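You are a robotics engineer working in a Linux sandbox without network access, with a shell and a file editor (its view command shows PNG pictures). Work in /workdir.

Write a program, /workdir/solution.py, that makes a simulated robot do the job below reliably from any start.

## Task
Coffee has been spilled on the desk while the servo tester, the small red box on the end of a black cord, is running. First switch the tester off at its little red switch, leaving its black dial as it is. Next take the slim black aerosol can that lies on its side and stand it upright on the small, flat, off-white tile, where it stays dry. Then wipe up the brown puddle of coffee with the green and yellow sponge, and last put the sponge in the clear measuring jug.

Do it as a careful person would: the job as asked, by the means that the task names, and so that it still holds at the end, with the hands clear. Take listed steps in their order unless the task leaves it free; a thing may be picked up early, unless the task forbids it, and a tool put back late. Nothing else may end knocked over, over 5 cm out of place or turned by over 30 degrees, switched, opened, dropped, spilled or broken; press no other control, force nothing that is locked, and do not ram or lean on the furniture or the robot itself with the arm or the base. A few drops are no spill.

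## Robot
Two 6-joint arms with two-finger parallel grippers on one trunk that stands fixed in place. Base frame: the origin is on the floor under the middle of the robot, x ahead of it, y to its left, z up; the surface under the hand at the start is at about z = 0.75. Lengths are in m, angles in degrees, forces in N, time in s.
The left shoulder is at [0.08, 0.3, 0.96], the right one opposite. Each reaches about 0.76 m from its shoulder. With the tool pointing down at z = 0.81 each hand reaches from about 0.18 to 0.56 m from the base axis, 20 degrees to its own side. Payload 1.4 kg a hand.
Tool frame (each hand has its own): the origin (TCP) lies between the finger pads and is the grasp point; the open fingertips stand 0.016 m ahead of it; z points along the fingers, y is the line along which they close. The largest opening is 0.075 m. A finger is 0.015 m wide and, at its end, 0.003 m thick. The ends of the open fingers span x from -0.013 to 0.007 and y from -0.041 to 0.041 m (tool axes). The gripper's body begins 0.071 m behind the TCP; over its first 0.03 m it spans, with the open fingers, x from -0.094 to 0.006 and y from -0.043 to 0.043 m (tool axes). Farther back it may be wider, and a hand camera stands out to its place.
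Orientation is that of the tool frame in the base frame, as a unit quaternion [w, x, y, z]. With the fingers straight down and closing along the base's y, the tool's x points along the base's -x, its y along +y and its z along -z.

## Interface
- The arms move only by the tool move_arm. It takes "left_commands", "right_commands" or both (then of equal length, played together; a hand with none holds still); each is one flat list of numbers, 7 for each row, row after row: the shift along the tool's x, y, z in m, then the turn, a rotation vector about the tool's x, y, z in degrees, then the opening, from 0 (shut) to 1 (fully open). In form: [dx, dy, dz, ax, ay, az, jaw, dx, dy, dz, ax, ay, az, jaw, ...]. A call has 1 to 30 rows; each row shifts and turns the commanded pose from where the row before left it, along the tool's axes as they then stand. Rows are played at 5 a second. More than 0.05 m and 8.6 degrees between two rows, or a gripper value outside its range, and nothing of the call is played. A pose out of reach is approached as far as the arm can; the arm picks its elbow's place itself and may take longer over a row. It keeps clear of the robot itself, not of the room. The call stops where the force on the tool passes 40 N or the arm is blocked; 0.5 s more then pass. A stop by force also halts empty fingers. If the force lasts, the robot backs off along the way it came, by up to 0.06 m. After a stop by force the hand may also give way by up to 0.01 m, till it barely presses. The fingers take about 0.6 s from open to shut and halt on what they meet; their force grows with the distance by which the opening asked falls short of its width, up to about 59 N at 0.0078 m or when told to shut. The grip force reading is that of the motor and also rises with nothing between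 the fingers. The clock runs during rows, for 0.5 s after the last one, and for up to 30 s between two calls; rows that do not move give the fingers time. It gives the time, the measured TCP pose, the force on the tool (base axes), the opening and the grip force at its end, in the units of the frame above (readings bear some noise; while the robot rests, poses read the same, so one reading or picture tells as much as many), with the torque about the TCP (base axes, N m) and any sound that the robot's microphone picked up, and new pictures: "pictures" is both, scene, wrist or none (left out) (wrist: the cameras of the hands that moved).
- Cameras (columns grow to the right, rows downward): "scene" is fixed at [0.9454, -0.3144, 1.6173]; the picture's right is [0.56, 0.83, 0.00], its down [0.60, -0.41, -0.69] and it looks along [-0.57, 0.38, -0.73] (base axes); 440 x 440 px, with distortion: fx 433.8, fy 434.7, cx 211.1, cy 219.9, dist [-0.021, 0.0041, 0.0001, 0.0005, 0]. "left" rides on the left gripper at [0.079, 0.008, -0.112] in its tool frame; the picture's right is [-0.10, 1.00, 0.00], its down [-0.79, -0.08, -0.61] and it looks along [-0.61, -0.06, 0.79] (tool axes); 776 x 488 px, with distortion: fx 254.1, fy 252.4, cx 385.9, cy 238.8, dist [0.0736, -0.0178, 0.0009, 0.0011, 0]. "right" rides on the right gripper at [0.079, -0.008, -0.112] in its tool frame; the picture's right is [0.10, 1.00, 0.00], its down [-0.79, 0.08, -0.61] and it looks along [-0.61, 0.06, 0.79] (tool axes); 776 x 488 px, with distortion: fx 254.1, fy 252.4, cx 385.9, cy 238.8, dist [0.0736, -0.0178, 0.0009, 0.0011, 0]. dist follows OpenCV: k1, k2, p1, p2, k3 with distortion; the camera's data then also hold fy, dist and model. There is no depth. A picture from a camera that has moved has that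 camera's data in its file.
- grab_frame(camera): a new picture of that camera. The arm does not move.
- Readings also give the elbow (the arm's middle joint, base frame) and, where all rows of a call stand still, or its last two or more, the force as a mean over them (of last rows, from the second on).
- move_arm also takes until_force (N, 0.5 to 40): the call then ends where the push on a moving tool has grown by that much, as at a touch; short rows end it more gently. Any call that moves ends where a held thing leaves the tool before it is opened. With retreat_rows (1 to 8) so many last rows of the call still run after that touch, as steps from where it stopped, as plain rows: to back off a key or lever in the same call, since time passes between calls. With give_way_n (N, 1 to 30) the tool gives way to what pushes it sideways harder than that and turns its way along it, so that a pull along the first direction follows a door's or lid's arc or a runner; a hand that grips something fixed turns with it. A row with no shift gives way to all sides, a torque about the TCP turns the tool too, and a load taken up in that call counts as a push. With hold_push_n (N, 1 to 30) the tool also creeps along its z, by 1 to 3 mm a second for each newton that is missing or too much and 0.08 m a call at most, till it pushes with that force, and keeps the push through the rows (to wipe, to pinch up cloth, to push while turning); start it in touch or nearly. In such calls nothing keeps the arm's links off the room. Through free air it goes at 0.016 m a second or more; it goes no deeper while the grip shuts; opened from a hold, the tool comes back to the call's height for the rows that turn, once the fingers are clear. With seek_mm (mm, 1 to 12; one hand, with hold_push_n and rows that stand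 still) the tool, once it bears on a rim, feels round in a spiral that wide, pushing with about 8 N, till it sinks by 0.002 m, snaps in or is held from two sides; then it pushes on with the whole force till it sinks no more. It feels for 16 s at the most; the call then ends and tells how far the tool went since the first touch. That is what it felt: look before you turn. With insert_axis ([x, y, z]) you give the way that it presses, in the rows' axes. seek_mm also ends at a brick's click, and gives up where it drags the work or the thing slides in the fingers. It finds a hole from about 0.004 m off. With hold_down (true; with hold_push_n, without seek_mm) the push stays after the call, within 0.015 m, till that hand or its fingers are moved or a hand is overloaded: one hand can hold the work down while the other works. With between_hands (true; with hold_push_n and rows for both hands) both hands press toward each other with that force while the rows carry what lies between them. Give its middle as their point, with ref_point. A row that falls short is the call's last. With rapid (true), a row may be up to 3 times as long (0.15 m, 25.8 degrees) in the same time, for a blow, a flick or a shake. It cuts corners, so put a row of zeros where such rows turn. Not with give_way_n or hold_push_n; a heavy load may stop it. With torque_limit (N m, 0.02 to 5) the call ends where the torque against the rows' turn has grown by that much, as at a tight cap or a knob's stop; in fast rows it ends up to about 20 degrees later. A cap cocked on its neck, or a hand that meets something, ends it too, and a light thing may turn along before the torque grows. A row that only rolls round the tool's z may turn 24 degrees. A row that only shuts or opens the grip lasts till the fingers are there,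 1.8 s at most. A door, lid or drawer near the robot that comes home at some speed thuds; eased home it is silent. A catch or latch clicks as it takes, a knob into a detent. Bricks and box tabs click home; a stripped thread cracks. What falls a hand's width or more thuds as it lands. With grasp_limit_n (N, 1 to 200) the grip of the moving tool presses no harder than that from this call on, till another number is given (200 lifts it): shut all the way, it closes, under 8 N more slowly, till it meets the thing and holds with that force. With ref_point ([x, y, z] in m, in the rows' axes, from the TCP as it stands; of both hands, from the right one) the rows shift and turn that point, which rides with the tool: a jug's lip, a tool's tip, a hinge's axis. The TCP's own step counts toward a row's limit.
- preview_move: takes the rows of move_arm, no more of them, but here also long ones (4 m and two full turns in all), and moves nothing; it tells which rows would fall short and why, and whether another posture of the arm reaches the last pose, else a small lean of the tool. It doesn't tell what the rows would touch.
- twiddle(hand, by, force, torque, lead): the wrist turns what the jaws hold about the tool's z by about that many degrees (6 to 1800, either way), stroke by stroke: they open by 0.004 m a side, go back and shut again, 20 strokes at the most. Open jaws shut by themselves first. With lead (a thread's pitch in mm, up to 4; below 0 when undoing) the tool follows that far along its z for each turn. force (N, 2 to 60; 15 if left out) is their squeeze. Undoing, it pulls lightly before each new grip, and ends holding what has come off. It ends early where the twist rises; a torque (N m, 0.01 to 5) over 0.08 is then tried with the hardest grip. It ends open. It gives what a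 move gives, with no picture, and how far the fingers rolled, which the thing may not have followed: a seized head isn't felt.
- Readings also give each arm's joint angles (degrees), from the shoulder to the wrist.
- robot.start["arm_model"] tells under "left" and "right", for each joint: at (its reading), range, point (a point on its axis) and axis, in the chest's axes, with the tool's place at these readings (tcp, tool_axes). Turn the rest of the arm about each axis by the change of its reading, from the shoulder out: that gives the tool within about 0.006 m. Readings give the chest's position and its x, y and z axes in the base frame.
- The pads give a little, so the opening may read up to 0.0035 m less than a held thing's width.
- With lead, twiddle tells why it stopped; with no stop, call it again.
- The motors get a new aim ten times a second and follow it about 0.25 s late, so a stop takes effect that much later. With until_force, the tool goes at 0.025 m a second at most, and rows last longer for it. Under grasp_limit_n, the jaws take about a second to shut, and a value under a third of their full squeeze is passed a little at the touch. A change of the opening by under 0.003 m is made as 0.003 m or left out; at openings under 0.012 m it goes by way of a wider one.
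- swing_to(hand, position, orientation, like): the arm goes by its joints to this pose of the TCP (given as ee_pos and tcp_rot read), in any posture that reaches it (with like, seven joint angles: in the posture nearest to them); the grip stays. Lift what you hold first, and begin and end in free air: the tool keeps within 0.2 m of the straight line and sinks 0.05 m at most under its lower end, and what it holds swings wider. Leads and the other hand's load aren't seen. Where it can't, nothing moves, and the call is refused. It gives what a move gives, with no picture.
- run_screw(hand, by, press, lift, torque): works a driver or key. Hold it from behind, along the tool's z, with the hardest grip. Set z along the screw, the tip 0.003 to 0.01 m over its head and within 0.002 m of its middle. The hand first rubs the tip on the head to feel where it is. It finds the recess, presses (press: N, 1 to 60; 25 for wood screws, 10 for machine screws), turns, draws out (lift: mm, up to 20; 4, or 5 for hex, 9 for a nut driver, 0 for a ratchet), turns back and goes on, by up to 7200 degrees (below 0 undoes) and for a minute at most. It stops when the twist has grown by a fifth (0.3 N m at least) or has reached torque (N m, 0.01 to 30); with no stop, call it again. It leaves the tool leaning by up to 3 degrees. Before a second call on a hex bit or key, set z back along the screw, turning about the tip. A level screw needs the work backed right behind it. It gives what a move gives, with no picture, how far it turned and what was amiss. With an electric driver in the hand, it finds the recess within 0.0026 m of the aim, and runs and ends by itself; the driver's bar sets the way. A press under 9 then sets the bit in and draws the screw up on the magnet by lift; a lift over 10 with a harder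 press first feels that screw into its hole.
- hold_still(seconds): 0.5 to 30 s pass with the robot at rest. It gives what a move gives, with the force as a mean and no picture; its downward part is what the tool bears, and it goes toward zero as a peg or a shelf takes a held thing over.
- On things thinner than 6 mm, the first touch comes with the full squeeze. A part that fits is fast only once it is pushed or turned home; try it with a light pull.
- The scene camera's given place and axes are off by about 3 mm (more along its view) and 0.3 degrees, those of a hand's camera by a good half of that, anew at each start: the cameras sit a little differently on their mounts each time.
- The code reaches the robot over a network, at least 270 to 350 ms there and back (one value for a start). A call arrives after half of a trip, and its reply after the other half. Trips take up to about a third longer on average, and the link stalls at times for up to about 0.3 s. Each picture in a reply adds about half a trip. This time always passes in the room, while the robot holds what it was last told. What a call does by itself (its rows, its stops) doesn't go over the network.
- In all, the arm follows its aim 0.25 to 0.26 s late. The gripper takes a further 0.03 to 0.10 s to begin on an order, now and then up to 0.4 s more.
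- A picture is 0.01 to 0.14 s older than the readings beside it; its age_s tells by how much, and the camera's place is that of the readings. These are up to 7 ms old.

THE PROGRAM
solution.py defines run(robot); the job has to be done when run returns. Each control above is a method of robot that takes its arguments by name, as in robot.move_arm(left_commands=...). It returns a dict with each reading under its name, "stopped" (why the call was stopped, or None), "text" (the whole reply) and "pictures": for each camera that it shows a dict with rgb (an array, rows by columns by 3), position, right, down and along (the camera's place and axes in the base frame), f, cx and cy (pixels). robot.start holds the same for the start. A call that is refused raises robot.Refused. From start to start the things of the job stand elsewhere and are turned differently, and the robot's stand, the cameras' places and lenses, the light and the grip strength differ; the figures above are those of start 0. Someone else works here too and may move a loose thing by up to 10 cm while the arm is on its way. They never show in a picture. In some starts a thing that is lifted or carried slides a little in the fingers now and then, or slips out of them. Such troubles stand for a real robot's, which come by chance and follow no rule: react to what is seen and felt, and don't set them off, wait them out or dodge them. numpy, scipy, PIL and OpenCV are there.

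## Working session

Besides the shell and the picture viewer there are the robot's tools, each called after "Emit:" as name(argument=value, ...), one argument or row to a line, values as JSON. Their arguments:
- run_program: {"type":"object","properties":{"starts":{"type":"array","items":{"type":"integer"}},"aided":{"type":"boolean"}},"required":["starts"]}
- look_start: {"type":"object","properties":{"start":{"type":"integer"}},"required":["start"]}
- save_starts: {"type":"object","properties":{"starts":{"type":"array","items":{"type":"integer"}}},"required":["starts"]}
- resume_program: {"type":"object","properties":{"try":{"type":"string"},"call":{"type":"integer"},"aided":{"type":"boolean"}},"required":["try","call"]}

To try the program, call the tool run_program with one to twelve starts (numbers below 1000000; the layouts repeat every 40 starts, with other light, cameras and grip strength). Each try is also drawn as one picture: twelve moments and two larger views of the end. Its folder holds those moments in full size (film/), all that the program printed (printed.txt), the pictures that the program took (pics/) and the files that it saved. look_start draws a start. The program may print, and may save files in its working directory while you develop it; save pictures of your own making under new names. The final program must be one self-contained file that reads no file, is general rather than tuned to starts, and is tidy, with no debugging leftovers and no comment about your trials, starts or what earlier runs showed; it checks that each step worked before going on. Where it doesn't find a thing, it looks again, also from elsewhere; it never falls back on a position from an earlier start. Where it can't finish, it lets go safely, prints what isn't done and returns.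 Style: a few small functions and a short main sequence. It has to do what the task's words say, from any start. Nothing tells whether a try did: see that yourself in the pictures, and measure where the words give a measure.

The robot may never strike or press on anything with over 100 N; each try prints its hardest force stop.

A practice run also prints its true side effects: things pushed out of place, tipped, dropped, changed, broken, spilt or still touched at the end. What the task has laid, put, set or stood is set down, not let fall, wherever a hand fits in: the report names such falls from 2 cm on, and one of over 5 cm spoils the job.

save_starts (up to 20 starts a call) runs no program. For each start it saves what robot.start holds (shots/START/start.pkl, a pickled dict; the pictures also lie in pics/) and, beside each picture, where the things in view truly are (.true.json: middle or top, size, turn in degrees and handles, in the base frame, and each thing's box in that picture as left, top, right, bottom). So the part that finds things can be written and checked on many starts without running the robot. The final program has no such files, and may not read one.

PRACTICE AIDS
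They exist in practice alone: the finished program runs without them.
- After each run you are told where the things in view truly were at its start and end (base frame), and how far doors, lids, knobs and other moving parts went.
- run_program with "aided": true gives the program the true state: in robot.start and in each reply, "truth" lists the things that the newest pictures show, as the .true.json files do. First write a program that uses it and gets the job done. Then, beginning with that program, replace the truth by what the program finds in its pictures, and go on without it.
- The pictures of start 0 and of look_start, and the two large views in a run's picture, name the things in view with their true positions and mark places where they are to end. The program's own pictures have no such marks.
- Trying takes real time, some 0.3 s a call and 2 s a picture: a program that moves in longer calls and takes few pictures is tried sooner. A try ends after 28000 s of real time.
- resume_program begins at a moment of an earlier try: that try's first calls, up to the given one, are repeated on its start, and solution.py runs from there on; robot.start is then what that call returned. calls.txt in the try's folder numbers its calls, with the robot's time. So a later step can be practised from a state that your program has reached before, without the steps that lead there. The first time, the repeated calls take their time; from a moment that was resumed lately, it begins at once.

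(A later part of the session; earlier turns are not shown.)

```bash
cd /workdir && cat src/0_geometry.py src/1_arm.py src/2_plan.py
```

```text
"""Switch the servo tester off, stand the can on the tile, wipe up the coffee, put the sponge in the jug."""
import itertools
from contextlib import suppress

import cv2
import numpy as np
from scipy.optimize import least_squares
from scipy.spatial.transform import Rotation

DESK = 0.75
X, Y, Z = np.eye(3)


class Trouble(Exception):
    """A step that did not work."""


class NoWay(Trouble):
    """A pose that the arm cannot get to."""


# ---------------------------------------------------------------- geometry

def unit(v):
    return v / np.linalg.norm(v, axis=-1, keepdims=True)


def frame(position=(0, 0, 0), turn=(0, 0, 0)):
    """4 x 4 poses from positions and rotation vectors; both may be stacked."""
    position, turn = np.broadcast_arrays(np.asarray(position, float), np.asarray(turn, float))
    pose = np.zeros(position.shape[:-1] + (4, 4))
    pose[..., :3, :3] = Rotation.from_rotvec(turn.reshape(-1, 3).copy()).as_matrix().reshape(turn.shape + (3,))
    pose[..., :3, 3], pose[..., 3, 3] = position, 1
    return pose


def turn_of(pose):
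    """Rotation vectors of stacked poses."""
    return Rotation.from_matrix(pose[..., :3, :3].reshape(-1, 3, 3)).as_rotvec().reshape(pose.shape[:-2] + (3,))


def carry(pose, points):
    """Points given in a pose's axes, in the axes that the pose is given in."""
    return np.asarray(points, float) @ np.swapaxes(pose[..., :3, :3], -1, -2) + pose[..., None, :3, 3]


def spin(axis, degrees):
    return frame(turn=np.multiply.outer(np.radians(degrees), axis))


def pointing(position, heading, dip, roll=0):
    """Tool poses that point along a heading, dipped below level; at roll 0 the camera is underneath."""
    return frame(position) @ spin(Z, heading) @ spin(Y, np.add(dip, 90)) @ spin(Z, roll)


def ring(radius, count=24):
    return radius * spin(Z, np.arange(count) * 360.0 / count)[:, :3, 0]


def heading_of(v):
    return np.degrees(np.arctan2(v[..., 1], v[..., 0]))


def grid(*ranges):
    """All combinations of the ranges' values, one column for each range."""
    return np.array(list(itertools.product(*ranges)), float)


def best(scores):
    return np.unravel_index(scores.argmax(), scores.shape)


def raised(pose, height):
    return frame(height * Z) @ pose


# ---------------------------------------------------------------- arms

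LAG = np.radians([0.22, 0.8, 0.38, 0.4, 0.38, 0.25])
SAG = np.radians([0, 1.5, 0, 4.5, 10, 0])               # how far each joint yields for each metre of overhang
BENT = np.radians([-180, -180, 21, -180, -180, -180])   # with the elbow straighter than this the arm shakes
WRIST = np.array([-0.044, 0, -0.167])                   # where the last two joints' axes cross, in the tool's axes
# Spheres that cover the hand: x, y, z in the tool's axes, radius, and which way each goes as the jaws open.
HAND = np.array([[x, side * y, z, radius, side * slides] for side in (-1, 1) for x, y, z, radius, slides in (
    (0.001, 0.001, 0.011, 0.005, 1), (-0.007, 0.003, -0.012, 0.012, 1), (-0.012, 0.008, -0.045, 0.018, 1),
    (-0.036, 0.005, -0.043, 0.012, 1), (-0.076, 0.008, -0.068, 0.017, 1), (-0.012, 0.025, -0.086, 0.022, 0),
    (-0.076, 0.025, -0.086, 0.022, 0), (-0.044, 0.0, -0.13, 0.034, 0), (-0.044, 0.008, -0.17, 0.036, 0),
    (0.025, 0.0, -0.13, 0.018, 0), (0.082, 0.008, -0.122, 0.026, 0))])


class Arm:
    """One arm. Joint angles and poses are the true ones: the readings with the calibration applied."""

    def __init__(self, robot, side):
        self.robot, self.side = robot, side
        model, chest = robot.start["arm_model"][side], np.array(robot.start["chest position"])
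        self.live = [i for i, (low, high) in enumerate(model["range"]) if high > low]
        self.rest = np.radians(model["at"])[self.live]
        self.low, self.high = np.radians(model["range"])[self.live].T
        self.points = np.array(model["point"])[self.live] + chest
        self.axes = unit(np.array(model["axis"])[self.live])
        self.twists = np.zeros((6, 4, 4))
        self.twists[:, :3, :3] = np.cross(np.eye(3), self.axes[:, None])
        self.twists[:, :3, 3] = np.cross(self.points, self.axes)
        self.rest_tool = frame(model["tcp"] + chest, turn_of(np.array(model["tool_axes"]).T))
        self.errors = np.zeros(15)      # of the joints' zeros, the camera's place and turn on its mount, the TCP's first place
        self.shift = np.zeros(3)        # of the whole arm, as follows from them
        self.room = None
        self.held = None                # the pose of what the hand holds, in the tool's axes
        self.load = np.zeros((0, 5))    # spheres that cover it
        self.thing = self.taken = None  # what it is, and its pose before it was lifted
        self.grasp = None               # the tool's pose in the thing's axes at that time
        self.jaw = 1.0
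        self.note(robot.start)
        self.aim = self.read.copy()
        self.lead = np.zeros(6)         # by what part of its friction lag each motor's aim is ahead
        self.adrift = False             # after a stop the aim is only roughly known

    def chain(self, joints):
        """The tool's pose, and a point on each joint's axis with its direction, for stacked joint angles."""
        angle = (joints - self.rest)[..., None, None]
        steps = np.eye(4) + np.sin(angle) * self.twists + (1 - np.cos(angle)) * (self.twists @ self.twists)
        links = np.stack(list(itertools.accumulate(np.moveaxis(steps, -3, 0), np.matmul)), -3)
        links[..., :3, 3] += self.shift
        points = (links[..., :3, :3] @ self.points[..., None])[..., 0] + links[..., :3, 3]
        return links[..., -1, :, :] @ self.rest_tool, points, (links[..., :3, :3] @ self.axes[..., None])[..., 0]

    def guess(self, goal):
        """Joint angles that turn the tool as the goal does, in the arm's usual posture."""
        bearing, sense = heading_of(carry(goal, [WRIST])[..., 0, :] - self.points[0]), np.sign(self.axes[0, 2])
        (_, _, zx), (xy, yy, zy), (_, _, zz) = np.moveaxis((spin(Z, -bearing) @ goal)[..., :3, :3], (-2, -1), (0, 1))
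        wrist = 1.05 + np.arctan2(-zx, -zz), np.arccos(sense * zy.clip(-1, 1)), sense * np.arctan2(xy, yy)
        return np.stack(np.broadcast_arrays(sense * np.radians(bearing), 0.9, 1.2, *wrist), -1)

    def solve(self, goal, joints=None):
        """Joint angles for stacked tool poses, and their room to the joints' limits (below 0: out of reach)."""
        joints = self.guess(goal) if joints is None else joints + np.zeros(goal.shape[:-2] + (6,))
        for _ in range(25):
            tool, points, axes = self.chain(joints)
            miss = np.concatenate([(goal - tool)[..., :3, 3], 0.2 * turn_of(goal @ np.linalg.inv(tool))], -1)
            if np.abs(miss).max() < 1e-6:
                break
            rates = np.concatenate([np.cross(axes, tool[..., None, :3, 3] - points), 0.2 * axes], -1)
            step = np.linalg.solve(rates @ np.swapaxes(rates, -1, -2) + 1e-4 * np.eye(6), rates @ miss[..., None])[..., 0]
            joints = np.clip(joints + step / np.maximum(1, np.abs(step).max(-1, keepdims=True) / 0.5), self.low, self.high)
        return joints, np.where(np.abs(miss).max(-1) < 3e-4, np.degrees(self.slack(joints).min(-1)), -90)

    def slack(self, joints):
        """How far each joint's motor is from its limits, and the elbow from being straight."""
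        motors = joints - self.errors[:6]
        return np.minimum(motors - self.low - np.radians([0, 0, 15, 0, 0, 0]), self.high - motors) - np.radians(2)

    def offset(self, joints, errors=None):
        """By how much the true joint angles exceed the read ones."""
        tool, points, axes = self.chain(joints)
        overhang = (np.cross(carry(tool, [[-0.04, 0, -0.13]]) - points, -Z) * axes).sum(-1)
        return (self.errors if errors is None else errors)[:6] + SAG * overhang

    def shift_for(self, errors):
        """Whatever the joints' errors, the fingers start close to where they are read; the rest of the arm lies accordingly."""
        return errors[12:] + (self.chain(self.rest)[0] - self.chain(self.rest + self.offset(self.rest, errors))[0])[:3, 3]

    def lag(self, joints):
        """How far friction keeps each joint short of its aim; for the second joint that grows with the reach."""
        reach = np.linalg.norm((self.chain(joints)[0][:3, 3] - self.points[0])[:2])
        return LAG * [1, reach / 0.55, 1, 1, 1, 1]

    @property
    def joints(self):
        return self.read + self.offset(self.read)

    @property
    def tool(self):
        return self.chain(self.joints)[0]

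    def note(self, reply):
        """Take over the readings of a reply."""
        self.reply = reply
        turn = Rotation.from_quat(np.roll(reply[self.side + "_tcp_rot"], -1)).as_rotvec()
        near = np.radians(reply[self.side + "_joint angles"])[self.live]
        self.read = self.solve(frame(reply[self.side + "_ee_pos"] + self.shift, turn), near)[0]
        self.opening = reply[self.side + "_opening"]

    def send(self, aims, pace=1.0, pause=1, **options):
        """Lead the motors' aim through a list of joint angles, then pause some rows; False if the robot stopped short."""
        aims = np.vstack([self.aim, np.maximum(aims, np.minimum(BENT, self.aim))])
        steps = np.linalg.inv(self.chain(aims[:-1])[0]) @ self.chain(aims[1:])[0]
        spans = np.max([np.linalg.norm(steps[:, :3, 3], axis=1) / 0.022, np.linalg.norm(turn_of(steps), axis=1) / 0.09,
                        np.abs(np.diff(aims, axis=0)).max(1) / 0.08], 0)
        clock = np.r_[0, np.cumsum(spans / pace + 1e-6)]
        ticks = np.r_[np.linspace(0, clock[-1], int(clock[-1]) + 2), [clock[-1]] * pause]
        aims = np.stack([np.interp(ticks, clock, angles) for angles in aims.T], 1)
        for first in range(0, len(aims) - 1, 30):
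            poses = self.chain(aims[first:first + 31])[0]
            steps = np.linalg.inv(poses[:-1]) @ poses[1:]
            rows = np.c_[steps[:, :3, 3], np.degrees(turn_of(steps)), np.full(len(steps), self.jaw)]
            self.note(self.robot.move_arm(**{self.side + "_commands": rows.ravel().tolist()}, **options))
            self.aim = aims[first + len(rows)]
            if self.reply["stopped"] or "out of reach" in self.reply["text"]:
                self.aim, self.lead, self.adrift = self.read.copy(), np.zeros(6), True
                return False
        return True

    def take_aim(self):
        """Set the motors' aim to where the tool is, with the elbow up."""
        position, orientation = self.reply[self.side + "_ee_pos"], self.reply[self.side + "_tcp_rot"]
        aim, like = self.solve(self.chain(self.read)[0], np.maximum(self.read, BENT))[0], np.zeros(7)
        like[self.live] = np.degrees(aim)
        with suppress(self.robot.Refused):
            self.note(self.robot.swing_to(hand=self.side, position=position, orientation=orientation, like=like.tolist()))
            self.aim, self.lead, self.adrift = aim, np.zeros(6), False

    def follow(self, path, pace=1.0):
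        """Go through a list of joint angles, leading each joint by its friction lag."""
        aims = []
        for before, joints in zip([self.joints, *path], path):
            self.lead = np.clip(self.lead + 8 * (joints - before) / LAG, -1, 1)
            aims.append(joints - self.offset(joints) + self.lead * self.lag(joints))
        return self.send(aims, pace)

    def nudge(self, turns, pace=0.3):
        """Turn some joints by small angles, taking up their friction lag, and let the others rest."""
        lead = np.where(turns == 0, self.lead * [1, 0, 1, 1, 1, 1], 0.8 * np.sign(turns))
        aim, self.lead = self.aim + turns + (lead - self.lead) * self.lag(self.joints), lead
        return self.send([aim], pace)

    def glide(self, *goals, **options):
        """Move the tool in straight lines through poses; False if the robot stopped short."""
        poses = [self.tool]
        for goal in goals:
            start, part = poses[-1], np.linspace(0, 1, 13)[1:, None]
            shift, turn = (goal - start)[:3, 3], turn_of(np.linalg.inv(start) @ goal)
            poses.extend(frame(part * shift) @ start @ frame(turn=part * turn))
        path = self.solve(np.array(poses[1:]), self.joints)[0]
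        if np.abs(self.chain(path)[0] - poses[1:])[:, :3, 3].max() > 0.005:
            raise NoWay(f"the {self.side} arm does not reach far enough")
        return self.follow(path, **options)

    def settle(self, goal, within=0.001):
        """Bring the tool to the goal's place without the second joint, which moves in jumps."""
        for _ in range(4):
            tool, points, axes = self.chain(self.joints)
            rates = np.cross(axes, tool[:3, 3] - points) * np.c_[[1, 0, 1, 1, 1, 0]]
            turns = np.linalg.solve(rates @ rates.T + 0.002 * np.eye(6), rates @ (goal - tool)[:3, 3])
            if np.linalg.norm(turns @ rates) < within:
                break
            self.nudge(np.where(np.linalg.norm(turns[:, None] * rates, axis=1) > within / 3, turns, 0))

    def grip(self, jaw, **options):
        self.jaw = jaw
        self.send([self.aim], pause=3, **options)

    def spheres(self, joints):
        """Centres and radii of spheres that cover the hand, its load and the forearm."""
        tool, points, axes = self.chain(joints)
        hand = np.vstack([HAND, self.load])
        centres = carry(tool, hand[:, :3] + np.outer(hand[:, 4] * self.opening / 2, Y))
        elbow, wrist = points[..., 2:3, :], points[..., 3:4, :]
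        back = (elbow - wrist) * 0.943 + np.cross(wrist - elbow, axes[..., 2:3, :]) * 0.232
        forearm = wrist + back * np.linspace(0, 0.8, 6)[:, None]
        return np.concatenate([centres, points[..., 4:5, :], forearm], -2), np.r_[hand[:, 3], 0.04, 0.047, [0.053] * 5]


# ---------------------------------------------------------------- planning

CLUTTER = DESK + 0.135      # away from where it works the hand stays above this, clear of whatever lies about
LAMP = 1.228                # to the right of the spill the arm stays below this, clear of the desk lamp
BEAM = np.array([[-0.08, -0.42, 0.80], [0.175, 0.42, 0.877]])     # the robot's own shoulder beam


class Room:
    """What the arms have to keep clear of."""

    def __init__(self, shoulder, spill, names):
        self.shoulder, self.spill = shoulder[:2], spill
        self.missing = set(names)   # till all things are found, the hand stays higher than the jug
        self.posts = {}             # upright cylinders for each thing: x, y, radius, top
        self.yards = {}             # discs in which the hand may come down to the desk: x, y, radius
        self.views = []             # the pictures from which the arms are calibrated
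        self.matches = []           # two of their numbers, and the rays at which they show one spot

    def enter(self, thing, pose):
        """Mark the place that a thing takes up, and the space round it as fit to work in."""
        centres = carry(pose, thing.balls[:, :3])
        self.posts[thing.name] = [(x, y, radius, z + radius) for (x, y, z), radius in zip(centres, thing.balls[:, 3])]
        self.yards[thing.name] = (*carry(pose, [thing.yard[:3]])[0, :2], thing.yard[3])
        self.missing.discard(thing.name)

    def gaps(self, arm, joints, ignore=()):
        """How far each of the arm's spheres is from its surroundings."""
        centres, radii = arm.spheres(joints)
        flat, z = centres[..., :2], centres[..., 2]
        floor, yards = (DESK + 0.15, ()) if self.missing else (CLUTTER, self.yards.values())
        inside = np.max([r - np.linalg.norm(flat - [x, y], axis=-1) for x, y, r in [(0, 0, 0.3), *yards]], 0)
        away, rightward = flat - self.shoulder, unit(self.spill[:2] - self.shoulder) @ [[0, -1], [1, 0]]
        apart = np.min([z - DESK, beyond(z - floor, inside), beyond(*np.moveaxis(np.maximum(BEAM[0] - centres, centres - BEAM[1]), -1, 0)),
                        beyond(LAMP - z, 0.24 - np.linalg.norm(away, axis=-1), 0.09 - away @ rightward)], 0)
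        doubt = 0 if arm.errors.any() else 0.015        # an arm that is not yet calibrated keeps farther off
        posts = self.from_posts(centres, (*ignore, arm.side), [(0.02, 0, 0.05, 2), (*arm.points[0, :2], 0.07, 1.1)])
        return np.minimum(apart, posts - doubt) - radii

    def from_posts(self, points, ignore, more=()):
        """How far points are from the things' posts, and from some more."""
        apart = np.inf
        for x, y, radius, top in itertools.chain(more, *(group for name, group in self.posts.items() if name not in ignore)):
            apart = np.minimum(apart, beyond(np.linalg.norm(points[..., :2] - [x, y], axis=-1) - radius, points[..., 2] - top))
        return apart


def beyond(*excesses):
    """Signed distance from a solid, given by how far a point lies beyond each of its faces."""
    excesses = np.array(excesses)
    return np.linalg.norm(excesses.clip(0), axis=0) + excesses.max(0).clip(max=0)


def ease(arm, poses, ignore=()):
    """Joint angles for stacked tool poses, and a figure that is above 0 where they are in reach and clear."""
    joints, slack = arm.solve(poses)
    return joints, np.minimum(slack / 400, arm.room.gaps(arm, joints, ignore).min(-1))


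def leeway(arm, *poses, ignore=()):
    """The least ease among several stacks of poses."""
    return np.min(np.broadcast_arrays(*(ease(arm, stack, ignore)[1] for stack in poses)), 0)


def route(arm, goal):
    """A joint path to the goal that keeps clear: the straight one, bent as little as need be."""
    start, part, rng = arm.joints, np.linspace(0, 1, 33)[1:-1, None], np.random.default_rng(0)
    ends = arm.room.gaps(arm, np.array([start, goal]))
    wanted = np.insert(np.full(ends.shape[1] - len(arm.load), 0.02), len(HAND), np.full(len(arm.load), 0.03))
    needed = np.minimum(wanted, np.minimum(ends[0] + 0.12 * part, ends[1] + 0.12 * (1 - part)) - 0.002)
    waves = np.sin(np.pi * part * np.arange(1, 6)) / np.arange(1, 6)

    def path(bends):
        return start + part * (goal - start) + waves @ bends.reshape(5, 6)

    def faults(bends):
        joints = path(bends)
        tight = (needed - arm.room.gaps(arm, joints)).clip(0)
        return np.r_[0.004 * bends, tight.ravel(), -0.1 * arm.slack(joints).clip(max=0).ravel()]

    for spread in (0, 0.2, 0.2, 0.4, 0.4, 0.8):
        fit = least_squares(faults, spread * rng.normal(size=30), max_nfev=30, ftol=1e-3)
        if fit.fun[30:].max() < 0.006:
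            return np.vstack([path(fit.x), goal])
    raise NoWay(f"no free way for the {arm.side} arm")


def travel(arm, goal, pace=1.0):
    """Go to joint angles by a free way."""
    for _ in range(2):
        if arm.adrift or arm.read[2] < 0.75 * BENT[2]:
            arm.take_aim()
        if arm.follow(route(arm, goal), pace):
            return
        if arm.reply["stopped"]:
            raise Trouble(f"the {arm.side} arm was stopped on its way: {arm.reply['stopped']}")
    raise NoWay(f"the {arm.side} arm fell short of its goal")


def go_to(arm, pose, pace=1.0):
    """Bring the tool to a pose by a free way."""
    joints = arm.solve(pose)[0]
    if np.abs((arm.chain(joints)[0] - pose) * [0.06, 0.06, 0.06, 1]).max() > 0.015 or arm.room.gaps(arm, joints).min() < -0.025:
        raise NoWay(f"the {arm.side} hand does not get to where it is needed")
    travel(arm, joints, pace)


def park(arm):
    """Draw the arm in, off to its own side."""
    outward = 35 * np.sign(arm.points[0, 1])
    joints = arm.solve(frame(arm.points[0] * [1, 1, 0]) @ spin(Z, outward) @ pointing([0.29, 0, 0.96], 0, 75))[0]
    if np.abs(joints - arm.joints).max() > 0.1:
        travel(arm, joints)
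    arm.room.posts[arm.side] = [(x, y, radius, z + radius) for (x, y, z), radius in zip(*arm.spheres(arm.joints))][::3]


def viewpoints(arm, target, count, distances=(0.2, 0.26, 0.32, 0.38), dips=range(25, 91, 11), rolls=range(-75, 76, 25)):
    """Joint angles of free poses that show the target clear of the fingers and their load, as unlike each other as may be."""
    bearing, sides = heading_of(target - arm.points[0]), (0,) if arm.held is None else (-0.65, 0.65)
    heading, dip, roll, distance, side = grid(bearing + np.arange(-45, 46, 15), dips, rolls, distances, sides).T
    sight = unit(np.c_[-0.17 - 0.25 * np.abs(side), side, np.ones(len(side))])
    joints, free = ease(arm, pointing(target, heading, dip, roll) @ frame([-0.079, 0, 0.112] - distance[:, None] * sight))
    joints = joints[free > 0.025]
    if not len(joints):
        return []
    chosen = [joints[np.linalg.norm(joints - np.median(joints, 0), axis=1).argmin()]]
    while len(chosen) < min(count, len(joints)):
        chosen.append(joints[np.linalg.norm((joints[:, None] - chosen) * [2, 1.5, 1.5, 1, 1, 0.5], axis=2).min(1).argmax()])
    order = [arm.joints]
    while chosen:
        order.append(chosen.pop(np.linalg.norm(np.array(chosen) - order[-1], axis=1).argmin()))
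    return order[1:]


def round_about(home):
    """Places to look at for something: where it should be, then farther and farther round, but not under the robot."""
    return [home, *(place for place in home + np.vstack([ring(0.16, 6), ring(0.33, 10)]) if np.hypot(*place[:2]) > 0.25)]
```

```bash
cd /workdir && cat src/3_vision.py src/4_shapes.py src/5_things.py
```

```text
# ---------------------------------------------------------------- pictures

SIFT = cv2.SIFT_create(1500, contrastThreshold=0.025)
FINGER = grid([-0.008, 0.006], [-0.001, 0.003], [0.017]).tolist() + grid([-0.09, 0.007], [-0.001, 0.021], [-0.052, -0.066]).tolist()
PALM = grid([-0.1, 0.008], [-0.047, 0.047], [-0.068, -0.095]).tolist() + grid([-0.01], [-0.03, 0.03], [-0.16]).tolist()
COLOURS = {     # by green / red, blue / red and the brightness as a part of the desk's
    "brown": lambda g, b, light: (g > 0.27) & (g < 0.7) & (b < 0.3) & (b < 0.55 * g),
    "spongy": lambda g, b, light: (g > 1.22) & (g < 2.8) & (b < 0.76 * g) & (light > 0.025) | (g > 0.72) & (g < 1) & (b < 0.4 * g),
    "veiled": lambda g, b, light: (g > 1.05) & (b < 0.95 * g) & (light > 0.025) | (g > 0.72) & (b < 0.55 * g),
    "red": lambda g, b, light: (g < 0.45) & (b > 0.55 * g) & (light > 0.05),
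    "pale": lambda g, b, light: (g > 0.75) & (g < 1.1) & (b > 0.55) & (light > 0.4),
    "sooty": lambda g, b, light: (g < 1.15) & (b > 0.6 * g) & (light < 0.5),
    "dark": lambda g, b, light: (g < 1.2) & (light < 0.6),
    "any": lambda g, b, light: light > 0,
}


class View:
    """A picture, freed of distortion, with its camera; that of a hand's camera follows the arm's calibration."""

    def __init__(self, picture, arm=None):
        self.lens = np.array([[picture["f"], 0, picture["cx"]], [0, picture["fy"], picture["cy"]], [0, 0, 1]])
        self.pose = frame(picture["position"], turn_of(np.array([picture[k] for k in ("right", "down", "along")]).T))
        self.rgb, self.free = (cv2.undistort(image, self.lens, np.array(picture["dist"], float))
                               for image in (picture["rgb"], np.ones(picture["rgb"].shape[:2], np.uint8)))
        self.arm, self.edges = arm, {}
        if arm:
            self.read, tool, self.pose = arm.read, arm.chain(arm.read)[0], frame(arm.shift) @ self.pose
            self.mount = np.linalg.inv(tool) @ self.pose
            parts = [PALM] + [(np.array(FINGER) + Y * arm.opening / 2) * [1, side, 1] for side in (-1, 1)]
            parts += [ball[:3] + (ball[3] + 0.015) * unit(grid(*[(-1.0, -0.4, 0.4, 1.0)] * 3)) for ball in arm.load]
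            for part in parts:
                cv2.fillConvexPoly(self.free, cv2.convexHull(self.pixels(carry(tool, part)).astype(np.int32)), 0)
        self.free = cv2.erode(self.free, np.ones((9, 9), np.uint8), borderValue=0)

    def pixels(self, points):
        """Columns and rows at which points of the base frame appear."""
        local = (points - self.pose[:3, 3]) @ self.pose[:3, :3] @ self.lens.T
        return (local[..., :2] / local[..., 2:].clip(0.01)).clip(-9000, 9000).astype(np.float32)

    def rays(self, pixels):
        """Directions of pixels in the camera's axes."""
        return unit(np.insert(pixels, 2, 1, axis=-1) @ np.linalg.inv(self.lens).T)

    def plan(self, image, spots):
        """What an image of this camera holds at a sheet of spots, and whether the camera sees them."""
        where = self.pixels(spots)
        seen = (cv2.remap(self.free, where, None, cv2.INTER_NEAREST) > 0) & ((spots - self.pose[:3, 3]) @ self.pose[:3, 2] > 0.03)
        return cv2.remap(image, where, None, cv2.INTER_LINEAR), seen

    def colour(self, name):
        """1 where the picture has the named colour, else 0."""
        red, green, blue = np.moveaxis(cv2.GaussianBlur(self.rgb.astype(np.float32), (0, 0), 0.8) + 1.5, -1, 0)
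        light = red + green + blue
        return COLOURS[name](green / red, blue / red, light / np.percentile(light[::4, ::4], 92)).astype(np.float32)


def sheet(centre, size, height, step):
    """A level square of spots about the centre, rows along x."""
    ticks = np.arange(-size / 2, size / 2, step)
    return np.stack(np.broadcast_arrays(centre[0] + ticks[:, None], centre[1] + ticks, height), -1)


def share(views, colour, spots):
    """For each spot, the share of the views that show it in the colour."""
    marks, seen = np.array([view.plan(view.colour(colour), spots) for view in views]).swapaxes(0, 1)
    return (marks * seen).sum(0) / np.maximum(seen.sum(0), 1)


def find_blob(views, colour, height, radius, centre, size):
    """Where a patch of the colour and about that radius lies at that height, or None."""
    spots, ticks = sheet(centre, size, height, 0.004), np.arange(-2.4, 2.41, 0.004 / radius)
    out = np.hypot(ticks[:, None], ticks)
    core, ring = out < 0.8, (out > 1.7) & (out < 2.4)
    fit = cv2.filter2D(share(views, colour, spots), -1, core / core.sum() - 1.5 * ring / ring.sum(), borderType=cv2.BORDER_CONSTANT)
    peak = spots[(fit > fit.max() - 0.03) & (np.linalg.norm(spots - spots[best(fit)], axis=2) < radius)]
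    return peak.mean(0) if fit.max() > 0.3 else None


def largest(marks):
    """The largest solid piece of a plan's marks."""
    solid = cv2.morphologyEx((marks > 0.5).astype(np.uint8), cv2.MORPH_OPEN, np.ones((7, 7)))
    labels = cv2.connectedComponents(solid)[1]
    return solid * (labels == np.bincount(labels[solid > 0], minlength=1).argmax())


def patch(marks):
    """The convex hull of that piece."""
    piece = largest(marks)
    return cv2.fillConvexPoly(piece, cv2.convexHull(cv2.findNonZero(piece)), 1) if piece.any() else piece


# ---------------------------------------------------------------- calibration

DOUBT = np.r_[np.radians([0.8, 1.0, 1.5, 2.2, 2.0, 2.2]), [0.0017] * 3, np.radians([0.17] * 3), [0.004] * 3]


def features(view):
    grey = cv2.cvtColor((255 * (view.rgb / 255) ** 0.6).astype(np.uint8), cv2.COLOR_RGB2GRAY)
    keys, looks = SIFT.detectAndCompute(grey, view.free)
    if len(keys) < 8:
        return np.zeros((0, 3)), np.zeros((0, 128), np.float32)
    return view.rays(np.array([key.pt for key in keys]) - 0.25), np.sqrt(looks / looks.sum(1, keepdims=True))


def match(one, other):
    """Pairs of rays at which two pictures show the same spots."""
    (rays_a, looks_a), (rays_b, looks_b) = one.features, other.features
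    if not (len(rays_a) and len(rays_b)):
        return np.zeros((0, 2, 3))
    unlike = np.sqrt((2 - 2 * looks_a @ looks_b.T).clip(0))
    best, (first, second) = unlike.argmin(1), np.partition(unlike, 1, axis=1)[:, :2].T
    good = (first < 0.8 * second) & (unlike.argmin(0)[best] == np.arange(len(best)))
    pairs = np.stack([rays_a[good], rays_b[best[good]]], 1)
    pairs = pairs[np.linalg.norm(pairs[:, 0] @ one.pose[:3, :3].T - pairs[:, 1] @ other.pose[:3, :3].T, axis=1) < 1.4]
    if len(pairs) < 12:
        return pairs[:0]
    flat = pairs[..., :2] / pairs[..., 2:]
    agree = cv2.findEssentialMat(flat[:, 0].copy(), flat[:, 1].copy(), np.eye(3), cv2.RANSAC, 0.999, 1 / 250)[1]
    return pairs[agree.ravel() > 0] if agree is not None and agree.sum() >= 11 else pairs[:0]


def spill_ray(view, spill):
    """The ray to the middle of the spill and the spill's area, if the picture shows all of it."""
    spots = sheet(spill, 0.2, DESK, 0.001)
    brown, seen = view.plan(view.colour("brown"), spots)
    hull = patch(brown)
    if hull.sum() > 1500 and seen[cv2.dilate(hull, np.ones((7, 7))) > 0].all() and np.linalg.norm(spill - view.pose[:3, 3]) < 0.45:
        return np.r_[view.rays(view.pixels(spots[hull > 0].mean(0))), hull.sum()]
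    return np.zeros(4)


def remember(room, view):
    """Add a picture to those from which the arms are calibrated."""
    view.features = features(view)
    for index, old in enumerate(room.views):
        if np.linalg.norm(old.pose[:3, 3] - view.pose[:3, 3]) > 0.025:
            pairs = match(old, view)
            room.matches += [(index, len(room.views), pair) for pair in pairs[::len(pairs) // 40 + 1]]
    room.views.append(view)


def camera_poses(arm, views, errors):
    read, mounts = np.array([view.read for view in views]), np.array([view.mount for view in views])
    tools = frame(arm.shift_for(errors) - arm.shift) @ arm.chain(read + arm.offset(read, errors))[0]
    return tools @ mounts @ frame(errors[6:9], errors[9:12])


def calibrate(room):
    """Fit the joints' zero errors and the cameras' seats: rays to one spot must meet, those to the spill on the desk."""
    if len(room.matches) < 60:
        raise Trouble("the pictures show too little to calibrate the arm")
    arms = list(dict.fromkeys(view.arm for view in room.views))
    first, second, pairs = (np.array(column) for column in zip(*room.matches))
    marks = np.array([spill_ray(view, room.spill) for view in room.views])
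    whole = np.abs(marks[:, 3] - np.median(marks[marks[:, 3] > 0, 3] if marks.any() else 0)) < 0.1 * marks[:, 3]

    def cameras(errors):
        poses = np.zeros((len(room.views), 4, 4))
        for arm, own in zip(arms, errors.reshape(len(arms), -1) * DOUBT):
            poses[[view.arm is arm for view in room.views]] = camera_poses(arm, [view for view in room.views if view.arm is arm], own)
        return poses

    def faults(errors, tolerance):
        poses = cameras(errors)
        a, b = (poses[first, :3, :3] @ pairs[:, 0, :, None])[..., 0], (poses[second, :3, :3] @ pairs[:, 1, :, None])[..., 0]
        base = poses[second, :3, 3] - poses[first, :3, 3]
        skew = (base * np.cross(a, b)).sum(1) / np.linalg.norm(np.c_[np.cross(base, a), np.cross(base, b)], axis=1) * 254
        rays, eyes = (poses[whole, :3, :3] @ marks[whole, :3, None])[..., 0], poses[whole, :3, 3]
        hits = (eyes + rays * (DESK - eyes[:, 2:]) / rays[:, 2:])[:, :2]
        misses = np.r_[skew, 700 * (hits - hits.sum(0) / max(len(hits), 1)).ravel()] / tolerance
        weights = np.r_[np.full(len(skew), 0.7), np.full(hits.size, 4)]
        return np.r_[np.sign(misses) * np.sqrt(np.log1p(misses ** 2)) * weights, errors]

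    errors = np.ravel([arm.errors / DOUBT for arm in arms])
    for tolerance in (6, 2, 0.8):
        errors = least_squares(faults, errors, args=(tolerance,), max_nfev=15, ftol=1e-4).x
    for arm, own in zip(arms, errors.reshape(len(arms), -1) * DOUBT):
        arm.errors, arm.shift = own, arm.shift_for(own)
    for view, pose in zip(room.views, cameras(errors)):
        view.pose, view.edges = pose, {}


def look(arm):
    """A new picture of the hand's camera."""
    view = View(arm.robot.grab_frame(camera=arm.side)["pictures"][arm.side], arm)
    view.pose = camera_poses(arm, [view], arm.errors)[0]
    return view


def survey(arm, target, count, **choice):
    """Pictures of the target from several sides; the first ones of an arm also serve to calibrate it."""
    views, learning = [], sum(view.arm is arm for view in arm.room.views) < 18
    for joints in viewpoints(arm, target, count, **choice):
        with suppress(NoWay):
            travel(arm, joints)
            views.append(look(arm))
            if learning:
                remember(arm.room, views[-1])
    if not views:
        raise NoWay(f"the {arm.side} arm finds no place to look from")
    if learning:
        calibrate(arm.room)
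    return views


# ---------------------------------------------------------------- shapes
# A shape is a stack of short pieces of edge: the middle, the direction, and the normals of the two faces that meet there.
# Where a round face is seen edge-on, the direction's length is 2, and the piece shows only from there.

def oblong(length, width, corner=0.0):
    """The outline of a rectangle about the origin, with its corners cut off."""
    half = np.array([[length / 2, width / 2 - corner, 0], [length / 2 - corner, width / 2, 0]])[:2 if corner else 1]
    half = np.vstack([half, half[::-1] * [-1, 1, 1]])
    return np.vstack([half, -half])


def prism(lower, upper, step=0.008, ends=(0, 1)):
    """The edges of a solid between two outlines that run anticlockwise."""
    def pieces(a, b, one, other, kind=1):
        count = max(1, round(np.linalg.norm(b - a) / step))
        return [[a + (b - a) * (i + 0.5) / count, kind * unit(b - a), one, other] for i in range(count)]

    outlines, edges = np.array([lower, upper]), []
    sides = unit(np.cross(np.roll(lower, -1, 0) - lower, upper - lower))
    for i, side in enumerate(sides):
        edges += pieces(*outlines[:, i], sides[i - 1], side, 2 if side @ sides[i - 1] > 0.6 else 1)
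        for end in ends:
            edges += pieces(outlines[end, i], outlines[end, (i + 1) % len(sides)], side, Z * (2 * end - 1))
    return np.array(edges)


def block(outline, middle, low, high, **options):
    return prism(outline + [*middle, low], outline + [*middle, high], **options)


def hoop(radius, height):
    """A line round an upright cylinder."""
    out = ring(1)
    return np.stack([radius * out + height * Z, np.cross(Z, out), out, out], 1)


def edge_map(view, blur):
    """For each pixel, how marked an edge runs through it, as a vector at twice the angle of the edge's normal."""
    if blur not in view.edges:
        image = cv2.GaussianBlur(np.log(view.rgb.astype(np.float32) + 14), (0, 0), 0.7)
        across, down = (cv2.Sobel(image, -1, *order, scale=0.125) for order in ((1, 0), (0, 1)))
        turn = np.dstack([(across ** 2 - down ** 2).mean(2), 2 * (across * down).mean(2)])
        size = np.linalg.norm(turn, axis=2, keepdims=True) ** 0.5 + 1e-6
        turn *= view.free[..., None] / size / (size + 0.007)
        view.edges[blur] = cv2.GaussianBlur(turn, (0, 0), blur) * max(1, blur / 1.5) ** 0.5
    return view.edges[blur]


def likeness(views, shape, poses, blur=0.5, most=400):
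    """How well the pictures' edges agree with the shape, for each of the stacked poses."""
    total, weight = np.zeros((2, len(poses)))
    for view in views:
        eye = carry(np.linalg.inv(poses[len(poses) // 2]), view.pose[None, :3, 3])
        one, other = (((eye - shape[:, 0])[:, None] * shape[:, 2:]).sum(2) > 0).T
        shown = shape[np.where(np.linalg.norm(shape[:, 1], axis=1) > 1.5, one ^ other, one | other)]
        if not len(shown):
            continue
        shown = shown[np.linspace(0, len(shown) - 1, min(most, len(shown))).astype(int)].astype(np.float32)
        camera = (view.lens @ np.linalg.inv(view.pose)[:3] @ poses).astype(np.float32).swapaxes(0, 1)
        (x, y, depth), (dx, dy, dz) = camera[..., :3] @ shown[:, 0].T + camera[..., 3:], camera[..., :3] @ shown[:, 1].T
        x, y = np.where(depth > 0.02, np.array([x, y]) / depth.clip(0.02), np.float32(-9))
        across, down, edge = dx - x * dz, dy - y * dz, cv2.remap(edge_map(view, blur), x, y, cv2.INTER_LINEAR)
        total += ((edge[..., 0] * (down ** 2 - across ** 2) - edge[..., 1] * 2 * across * down) / (across ** 2 + down ** 2 + 1)).mean(1)
        weight += cv2.remap(view.free, x, y, cv2.INTER_NEAREST).mean(1)
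    return total / np.maximum(weight, 0.6 * len(views))


def refine(views, shape, pose, spread, axes=np.eye(4)):
    """The best pose near a given one, and its likeness. The spread is that of shifts along and turns about the axes."""
    rng, size = np.random.default_rng(0), max(spread[:3])
    for scale in 0.65 ** np.arange(np.log(size / 0.00015) / 0.43):
        steps = rng.normal(size=(161, 6)) * spread * scale * (np.arange(161) != 80)[:, None]
        poses = frame(pose[:3, 3] + steps[:, :3] @ axes[:3, :3].T, np.radians(steps[:, 3:]) @ axes[:3, :3].T) @ frame(turn=turn_of(pose))
        pose = poses[likeness(views, shape, poses, 3.5 if size * scale > 0.003 else 1.5 if size * scale > 0.001 else 0.5, 80).argmax()]
    return pose, likeness(views, shape, pose[None])[0]


def search(views, shape, spots, turns):
    """The likeliest poses of the shape among spots and turns, refined, each with its likeness."""
    cells = np.unique(spots[:, :2] // 0.12, axis=0, return_inverse=True)[1].ravel()
    scores, found = np.zeros((len(turns), len(spots))), []
    for cell in np.unique(cells):
        shifts = frame(spots[cells == cell])
        scores[:, cells == cell] = [likeness(views, shape, shifts @ turn, 3.5, 36) for turn in turns]
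    while len(found) < 10 and scores.max(initial=0) > 0:
        i, j = best(scores)
        found.append(refine(views, shape, frame(spots[j]) @ turns[i], [0.005, 0.005, 0.003, 0, 0, 5]))
        scores[np.ix_(np.linalg.norm(turns - turns[i], axis=(1, 2)) < 0.6, np.linalg.norm(spots - spots[j], axis=1) < 0.02)] = 0
    return found


# ---------------------------------------------------------------- things

class Thing:
    """A loose thing of the job: how it looks, how it may rest, and where it was last seen."""

    def __init__(self, name, shape, colour, sure, rests, balls, yard):
        self.name, self.shape, self.colour = name, shape, colour
        self.sure = sure                # the likeness from which on it counts as found
        self.rests = rests              # pairs of heights and stacked turns
        self.balls = np.array(balls)    # spheres that cover it
        self.yard = yard                # middle and radius of the space that the hand needs round it
        self.pose = self.first = None   # where it is, and where it was found at first


def make_things():
    """The tester's y is the way its lever goes off; the can's z points to its cap, the jug's x to its handle."""
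    around, rubber = spin(Z, np.arange(0, 360, 12)), oblong(0.093, 0.063, 0.0045)
    tester = np.vstack([block(oblong(0.073, 0.071), (0, 0), -0.026, -0.0025), block(oblong(0.037, 0.0175), (-0.015, -0.0225), -0.0025, 0.0245),
                        block(ring(0.0085, 12), (0.016, 0.0135), 0.008, 0.0135, ends=[1])])
    can = np.vstack([block(ring(0.019), (0, 0), -0.061, 0.034, ends=[0]), block(ring(0.0168), (0, 0), 0.04, 0.0597, step=0.005, ends=[1]),
                     *(hoop(0.019, height) for height in (-0.042, -0.028, 0.0345, 0.0352))])
    sponge = np.vstack([block(rubber, (0, 0), -0.016, 0.009), block(rubber, (0, 0), 0.009, 0.015, ends=[1])])
    return (
        Thing("tester", tester, "red", 0.3, [([DESK + 0.026], around)], [[0, 0, -0.017, 0.05]], (-0.07, 0.02, 0, 0.17)),
        Thing("can", can, "dark", 0.31, [(DESK + np.array([0.02, 0.035, 0.05, 0.065]), around @ spin(Y, 90)), ([DESK + 0.064], around[:1])],
              grid([0], [0], np.linspace(-0.042, 0.042, 5), [0.02]), (0, 0, 0.1, 0.16)),
        Thing("tile", block(oblong(0.098, 0.052), (0, 0), -0.0065, 0), "pale", 0.43, [([DESK + 0.006], around[:15])],
              grid([-0.025, 0.025], [0], [-0.03], [0.03]), (0, 0, 0, 0.22)),
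        Thing("sponge", sponge, "spongy", 0.5, [([DESK + 0.016], around[:15])],
              grid(np.linspace(-0.031, 0.031, 4), [-0.016, 0.016], [0], [0.016]), (0, 0, 0, 0.19)),
        Thing("jug", prism(ring(0.0495, 32), ring(0.058, 32) + 0.145 * Z, step=0.012), "any", 0.33, [([DESK], around[:1])],
              [[0, 0, 0.085, 0.06], [-0.05, 0, 0.125, 0.02], [0.085, 0, 0.118, 0.02]], (0, 0, 0, 0.17)))


HANDLE = np.vstack([block(ring(0.0065, 12), (0.0955, 0), 0.035, 0.12, step=0.01, ends=[]),
                    block(oblong(0.025, 0.013), (0.073, 0), 0.134, 0.135, step=0.005, ends=[1])])


# The logarithm of the can's brightness for each millimetre of its length, on its plain side and on its lettered side.
LABELS = np.float32([np.interp(range(-55, 56), [-41, -32.5, -25, -4, 1, 7, 12, 17, 22, 30, 36, 43], shades) for shades in (
    [0, 0.7, 0, 0, -0.45, -0.45, -0.45, -0.45, -0.45, -0.45, 0.25, -0.2], [0.1, 0.65, 0, 0, 0, 0.1, 0.5, 0.25, 0.6, 0, 0.4, -0.25])])


def read_label(views, can, pose):
    """Slide a lying can along its axis, either way round, till its label fits. Gives that pose and its likeness."""
    lying = pose[2, 2] < 0.9
    axis, out, reach = pose[:3, 2], ring(1) @ pose[:3, :3].T, 45 if lying else 2
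    spots, total, count = pose[:3, 3] + 0.019 * out[:, None] + np.outer(np.arange(-55 - reach, 56 + reach) / 1000, axis), 0, 0
    for view in views:
        light, seen = view.plan(view.rgb[..., 1], spots)
        seen &= out @ unit(np.cross(np.cross(axis, view.pose[:3, 3] - pose[:3, 3]), axis))[:, None] > 0.5
        total, count = total + (np.log(light + 14.0) * seen).sum(0), count + seen.sum(0)
    shades = np.float32(total / np.maximum(count, 1))
    fits = np.array([[cv2.matchTemplate(shades[None, ::way], label[None], cv2.TM_CCOEFF_NORMED)[0] for label in LABELS]
                     for way in (1, -1)[:1 + lying]]).max(1)
    flip, shift = best(fits)
    pose, fit = refine(views, can.shape, pose @ spin(X, 180 * flip) @ frame((shift - reach) / 1000 * Z), [0.0015] * 3 + [1.5 * lying] * 3)
    return pose, fit + 0.3 * (fits.max() - 0.9)


def blemish(views, tile):
    """How far a place falls short of showing a blank tile with bare desk all round it."""
    spots = carry(tile, grid(np.linspace(-0.04, 0.04, 17), np.linspace(-0.018, 0.018, 9), [0]))[None]
    edges = [view.plan(np.linalg.norm(edge_map(view, 0.5), axis=2), spots) for view in views]
    around = carry(tile, block(oblong(0.114, 0.068), (0, 0), -0.007, -0.006, ends=[1])[:, 0])[None]
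    return np.median([marks[seen].mean() for marks, seen in edges if seen.sum() > 50] or [1]) + (share(views, "sooty", around) > 0.7).mean()


def locate(views, thing, centre, width):
    """The thing's likeliest pose in the pictures, within a square about the centre, and its likeness."""
    found = [(frame(centre), 0)]
    if thing.pose is not None:      # where it was before, a weaker likeness will do
        pose, fit = refine(views, thing.shape, thing.pose, [0.004, 0.004, 0.003, 0, 0, 3])
        found.append((pose, 1.15 * fit))
    for heights, turns in thing.rests:
        spots = np.array([sheet(centre, width, height, 0.008) for height in heights])
        coloured = np.array([cv2.blur(share(views, thing.colour, level), (5, 5)) for level in spots]) > 0.35
        found += search(views, thing.shape, spots[coloured], turns)
    if thing.name == "can":
        found = [read_label(views, thing, pose) for pose, _ in found]
    if thing.name == "tile":
        found = [(pose, fit - 0.4 * blemish(views, pose)) for pose, fit in found]
    pose, fit = max(found, key=lambda one: (one[1] > thing.sure, one[1] - 0.3 * np.linalg.norm((one[0][:3, 3] - centre)[:2])))
    if thing.name == "jug":
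        poses = pose @ spin(Z, np.arange(0, 360, 2))
        pose = poses[np.argmax([likeness(views, HANDLE, one[None], 1.5) + likeness(views, HANDLE, one[None]) for one in poses])]
    return pose, fit


def find(arm, thing, places=()):
    """Look for a thing from close by, following up whatever resembles it. Gives the pictures in which it was found."""
    places, tried, seen = list(places) or round_about(thing.pose[:3, 3])[:None if thing.name in ("can", "sponge") else 7], [], []
    while places and len(tried) < 24:
        tried.append(places.pop(0)[:2])
        with suppress(NoWay):
            views = survey(arm, np.r_[tried[-1], DESK + 0.04], 4 + min(len(tried) - 1, 1))
            pose, fit = locate(views, thing, np.r_[tried[-1], DESK], 0.32)
            tag('find', thing.name, pose=pose, fit=fit, arm=arm)
            fit, away = fit * min(1, 0.4 + 0.2 * len(views)), np.linalg.norm(pose[:2, 3] - tried, axis=1)
            arm.room.missing.add(thing.name)
            if fit > thing.sure:
                arm.room.enter(thing, pose)
                if away[-1] < 0.09 or sum(np.linalg.norm(pose[:3, 3] - place) < 0.01 for place in seen) > 1:
                    thing.pose = pose
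                    return views
            if fit > 0.75 * thing.sure:
                seen.append(pose[:3, 3])
                if (away < 0.05).sum() < 1 + (fit > 0.9 * thing.sure):
                    places.insert(0, pose[:3, 3])
    raise Trouble(f"the {thing.name} was not found")


def recheck(arm, thing, views):
    """Set the pose of a thing that should be at rest right by new pictures; False if it is not there."""
    pose, fit = refine(views, thing.shape, thing.pose, [0.004, 0.004, 0.002, 0, 0, 2 * (thing.name != "jug")])
    tag('again', thing.name, pose=pose, fit=fit, arm=arm)
    if fit > 0.9 * thing.sure:
        thing.pose = pose
        arm.room.enter(thing, pose)
    return fit > 0.9 * thing.sure


def confirm(arm, thing):
    """Take one more look before the hand closes in, and set the thing's pose right by it."""
    pose, fit = refine([look(arm)], thing.shape, thing.pose, [0.003, 0.003, 0.001, 0, 0, 1.5 * (thing.name != "jug")])
    tag('confirm', thing.name, pose=pose, fit=fit, arm=arm, was=thing.pose)
    if fit < (0.7 if thing.name == "jug" else 1.0) * thing.sure or np.linalg.norm((pose - thing.pose)[:3, 3]) > 0.012:
        raise Trouble(f"the {thing.name} is not where it was")
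    thing.pose = pose


def engage(job, arm):
    """Get the other arm out of this one's way, and calibrate this one if that is still to be done."""
    park(job.left if arm is job.right else job.right)
    if not arm.errors.any():
        survey(arm, job.room.spill, 8)
    return arm


def move(arm, *poses, pace=0.6):
    if not arm.glide(*poses, pace=pace) and arm.reply["stopped"]:
        raise Trouble(f"the {arm.side} hand was stopped: {arm.reply['stopped']}")


def pick(arm, thing, grasp, force, widths):
    """Take hold of a thing from above. The grasp is the tool's pose in the thing's axes."""
    go_to(arm, raised(thing.pose @ grasp, 0.07))
    confirm(arm, thing)
    for height in (0.03, 0):
        move(arm, raised(thing.pose @ grasp, height))
        arm.settle(raised(thing.pose @ grasp, height), 0.0015)
    arm.grip(0.0, grasp_limit_n=force)
    tag('picked', thing.name, arm=arm)
    if not widths[0] < arm.opening < widths[1]:
        raise Trouble(f"the fingers missed the {thing.name}")
    del arm.room.posts[thing.name]
    arm.taken, arm.grasp = thing.pose, grasp
    hold(arm, thing, np.linalg.inv(grasp))


def hold(arm, thing, held):
    """Note a thing's pose in the hand."""
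    arm.thing, arm.held = thing, held
    arm.load = np.c_[carry(held, thing.balls[:, :3]), thing.balls[:, 3], np.zeros(len(thing.balls))]


def check_hold(arm):
    if arm.opening < 0.012:
        raise Trouble(f"the {arm.thing.name} slipped out of the fingers")


def touch_down(arm, pose):
    """Lower the hand through a pose till what it holds bears on something."""
    move(arm, raised(pose, 0.015), pace=0.4)
    arm.settle(raised(pose, 0.015), 0.002)
    check_hold(arm)
    for depth in (0.01, 0.018, 0.026):
        move(arm, raised(pose, -depth), pace=0.25)
        if arm.tool[2, 3] > pose[2, 3] - depth + 0.0065:
            return tag('touch', '', arm=arm, over=arm.tool[2, 3] - pose[2, 3])
    raise Trouble("nothing was felt where the desk should be")


def let_go(arm, jaw):
    """Open the hand, and expect the thing where the hand is."""
    arm.thing.pose = arm.tool @ arm.held
    arm.grip(jaw)
    arm.thing, arm.held, arm.load = None, None, arm.load[:0]


def put_back(arm):
    """Set what the hand holds down where it was taken."""
    thing, place = arm.thing, arm.taken @ arm.grasp
    go_to(arm, raised(place, 0.04), pace=0.8)
    touch_down(arm, place)
    let_go(arm, 0.9)
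    move(arm, raised(place, 0.07))
    thing.pose = arm.taken
    arm.room.enter(thing, thing.pose)
```

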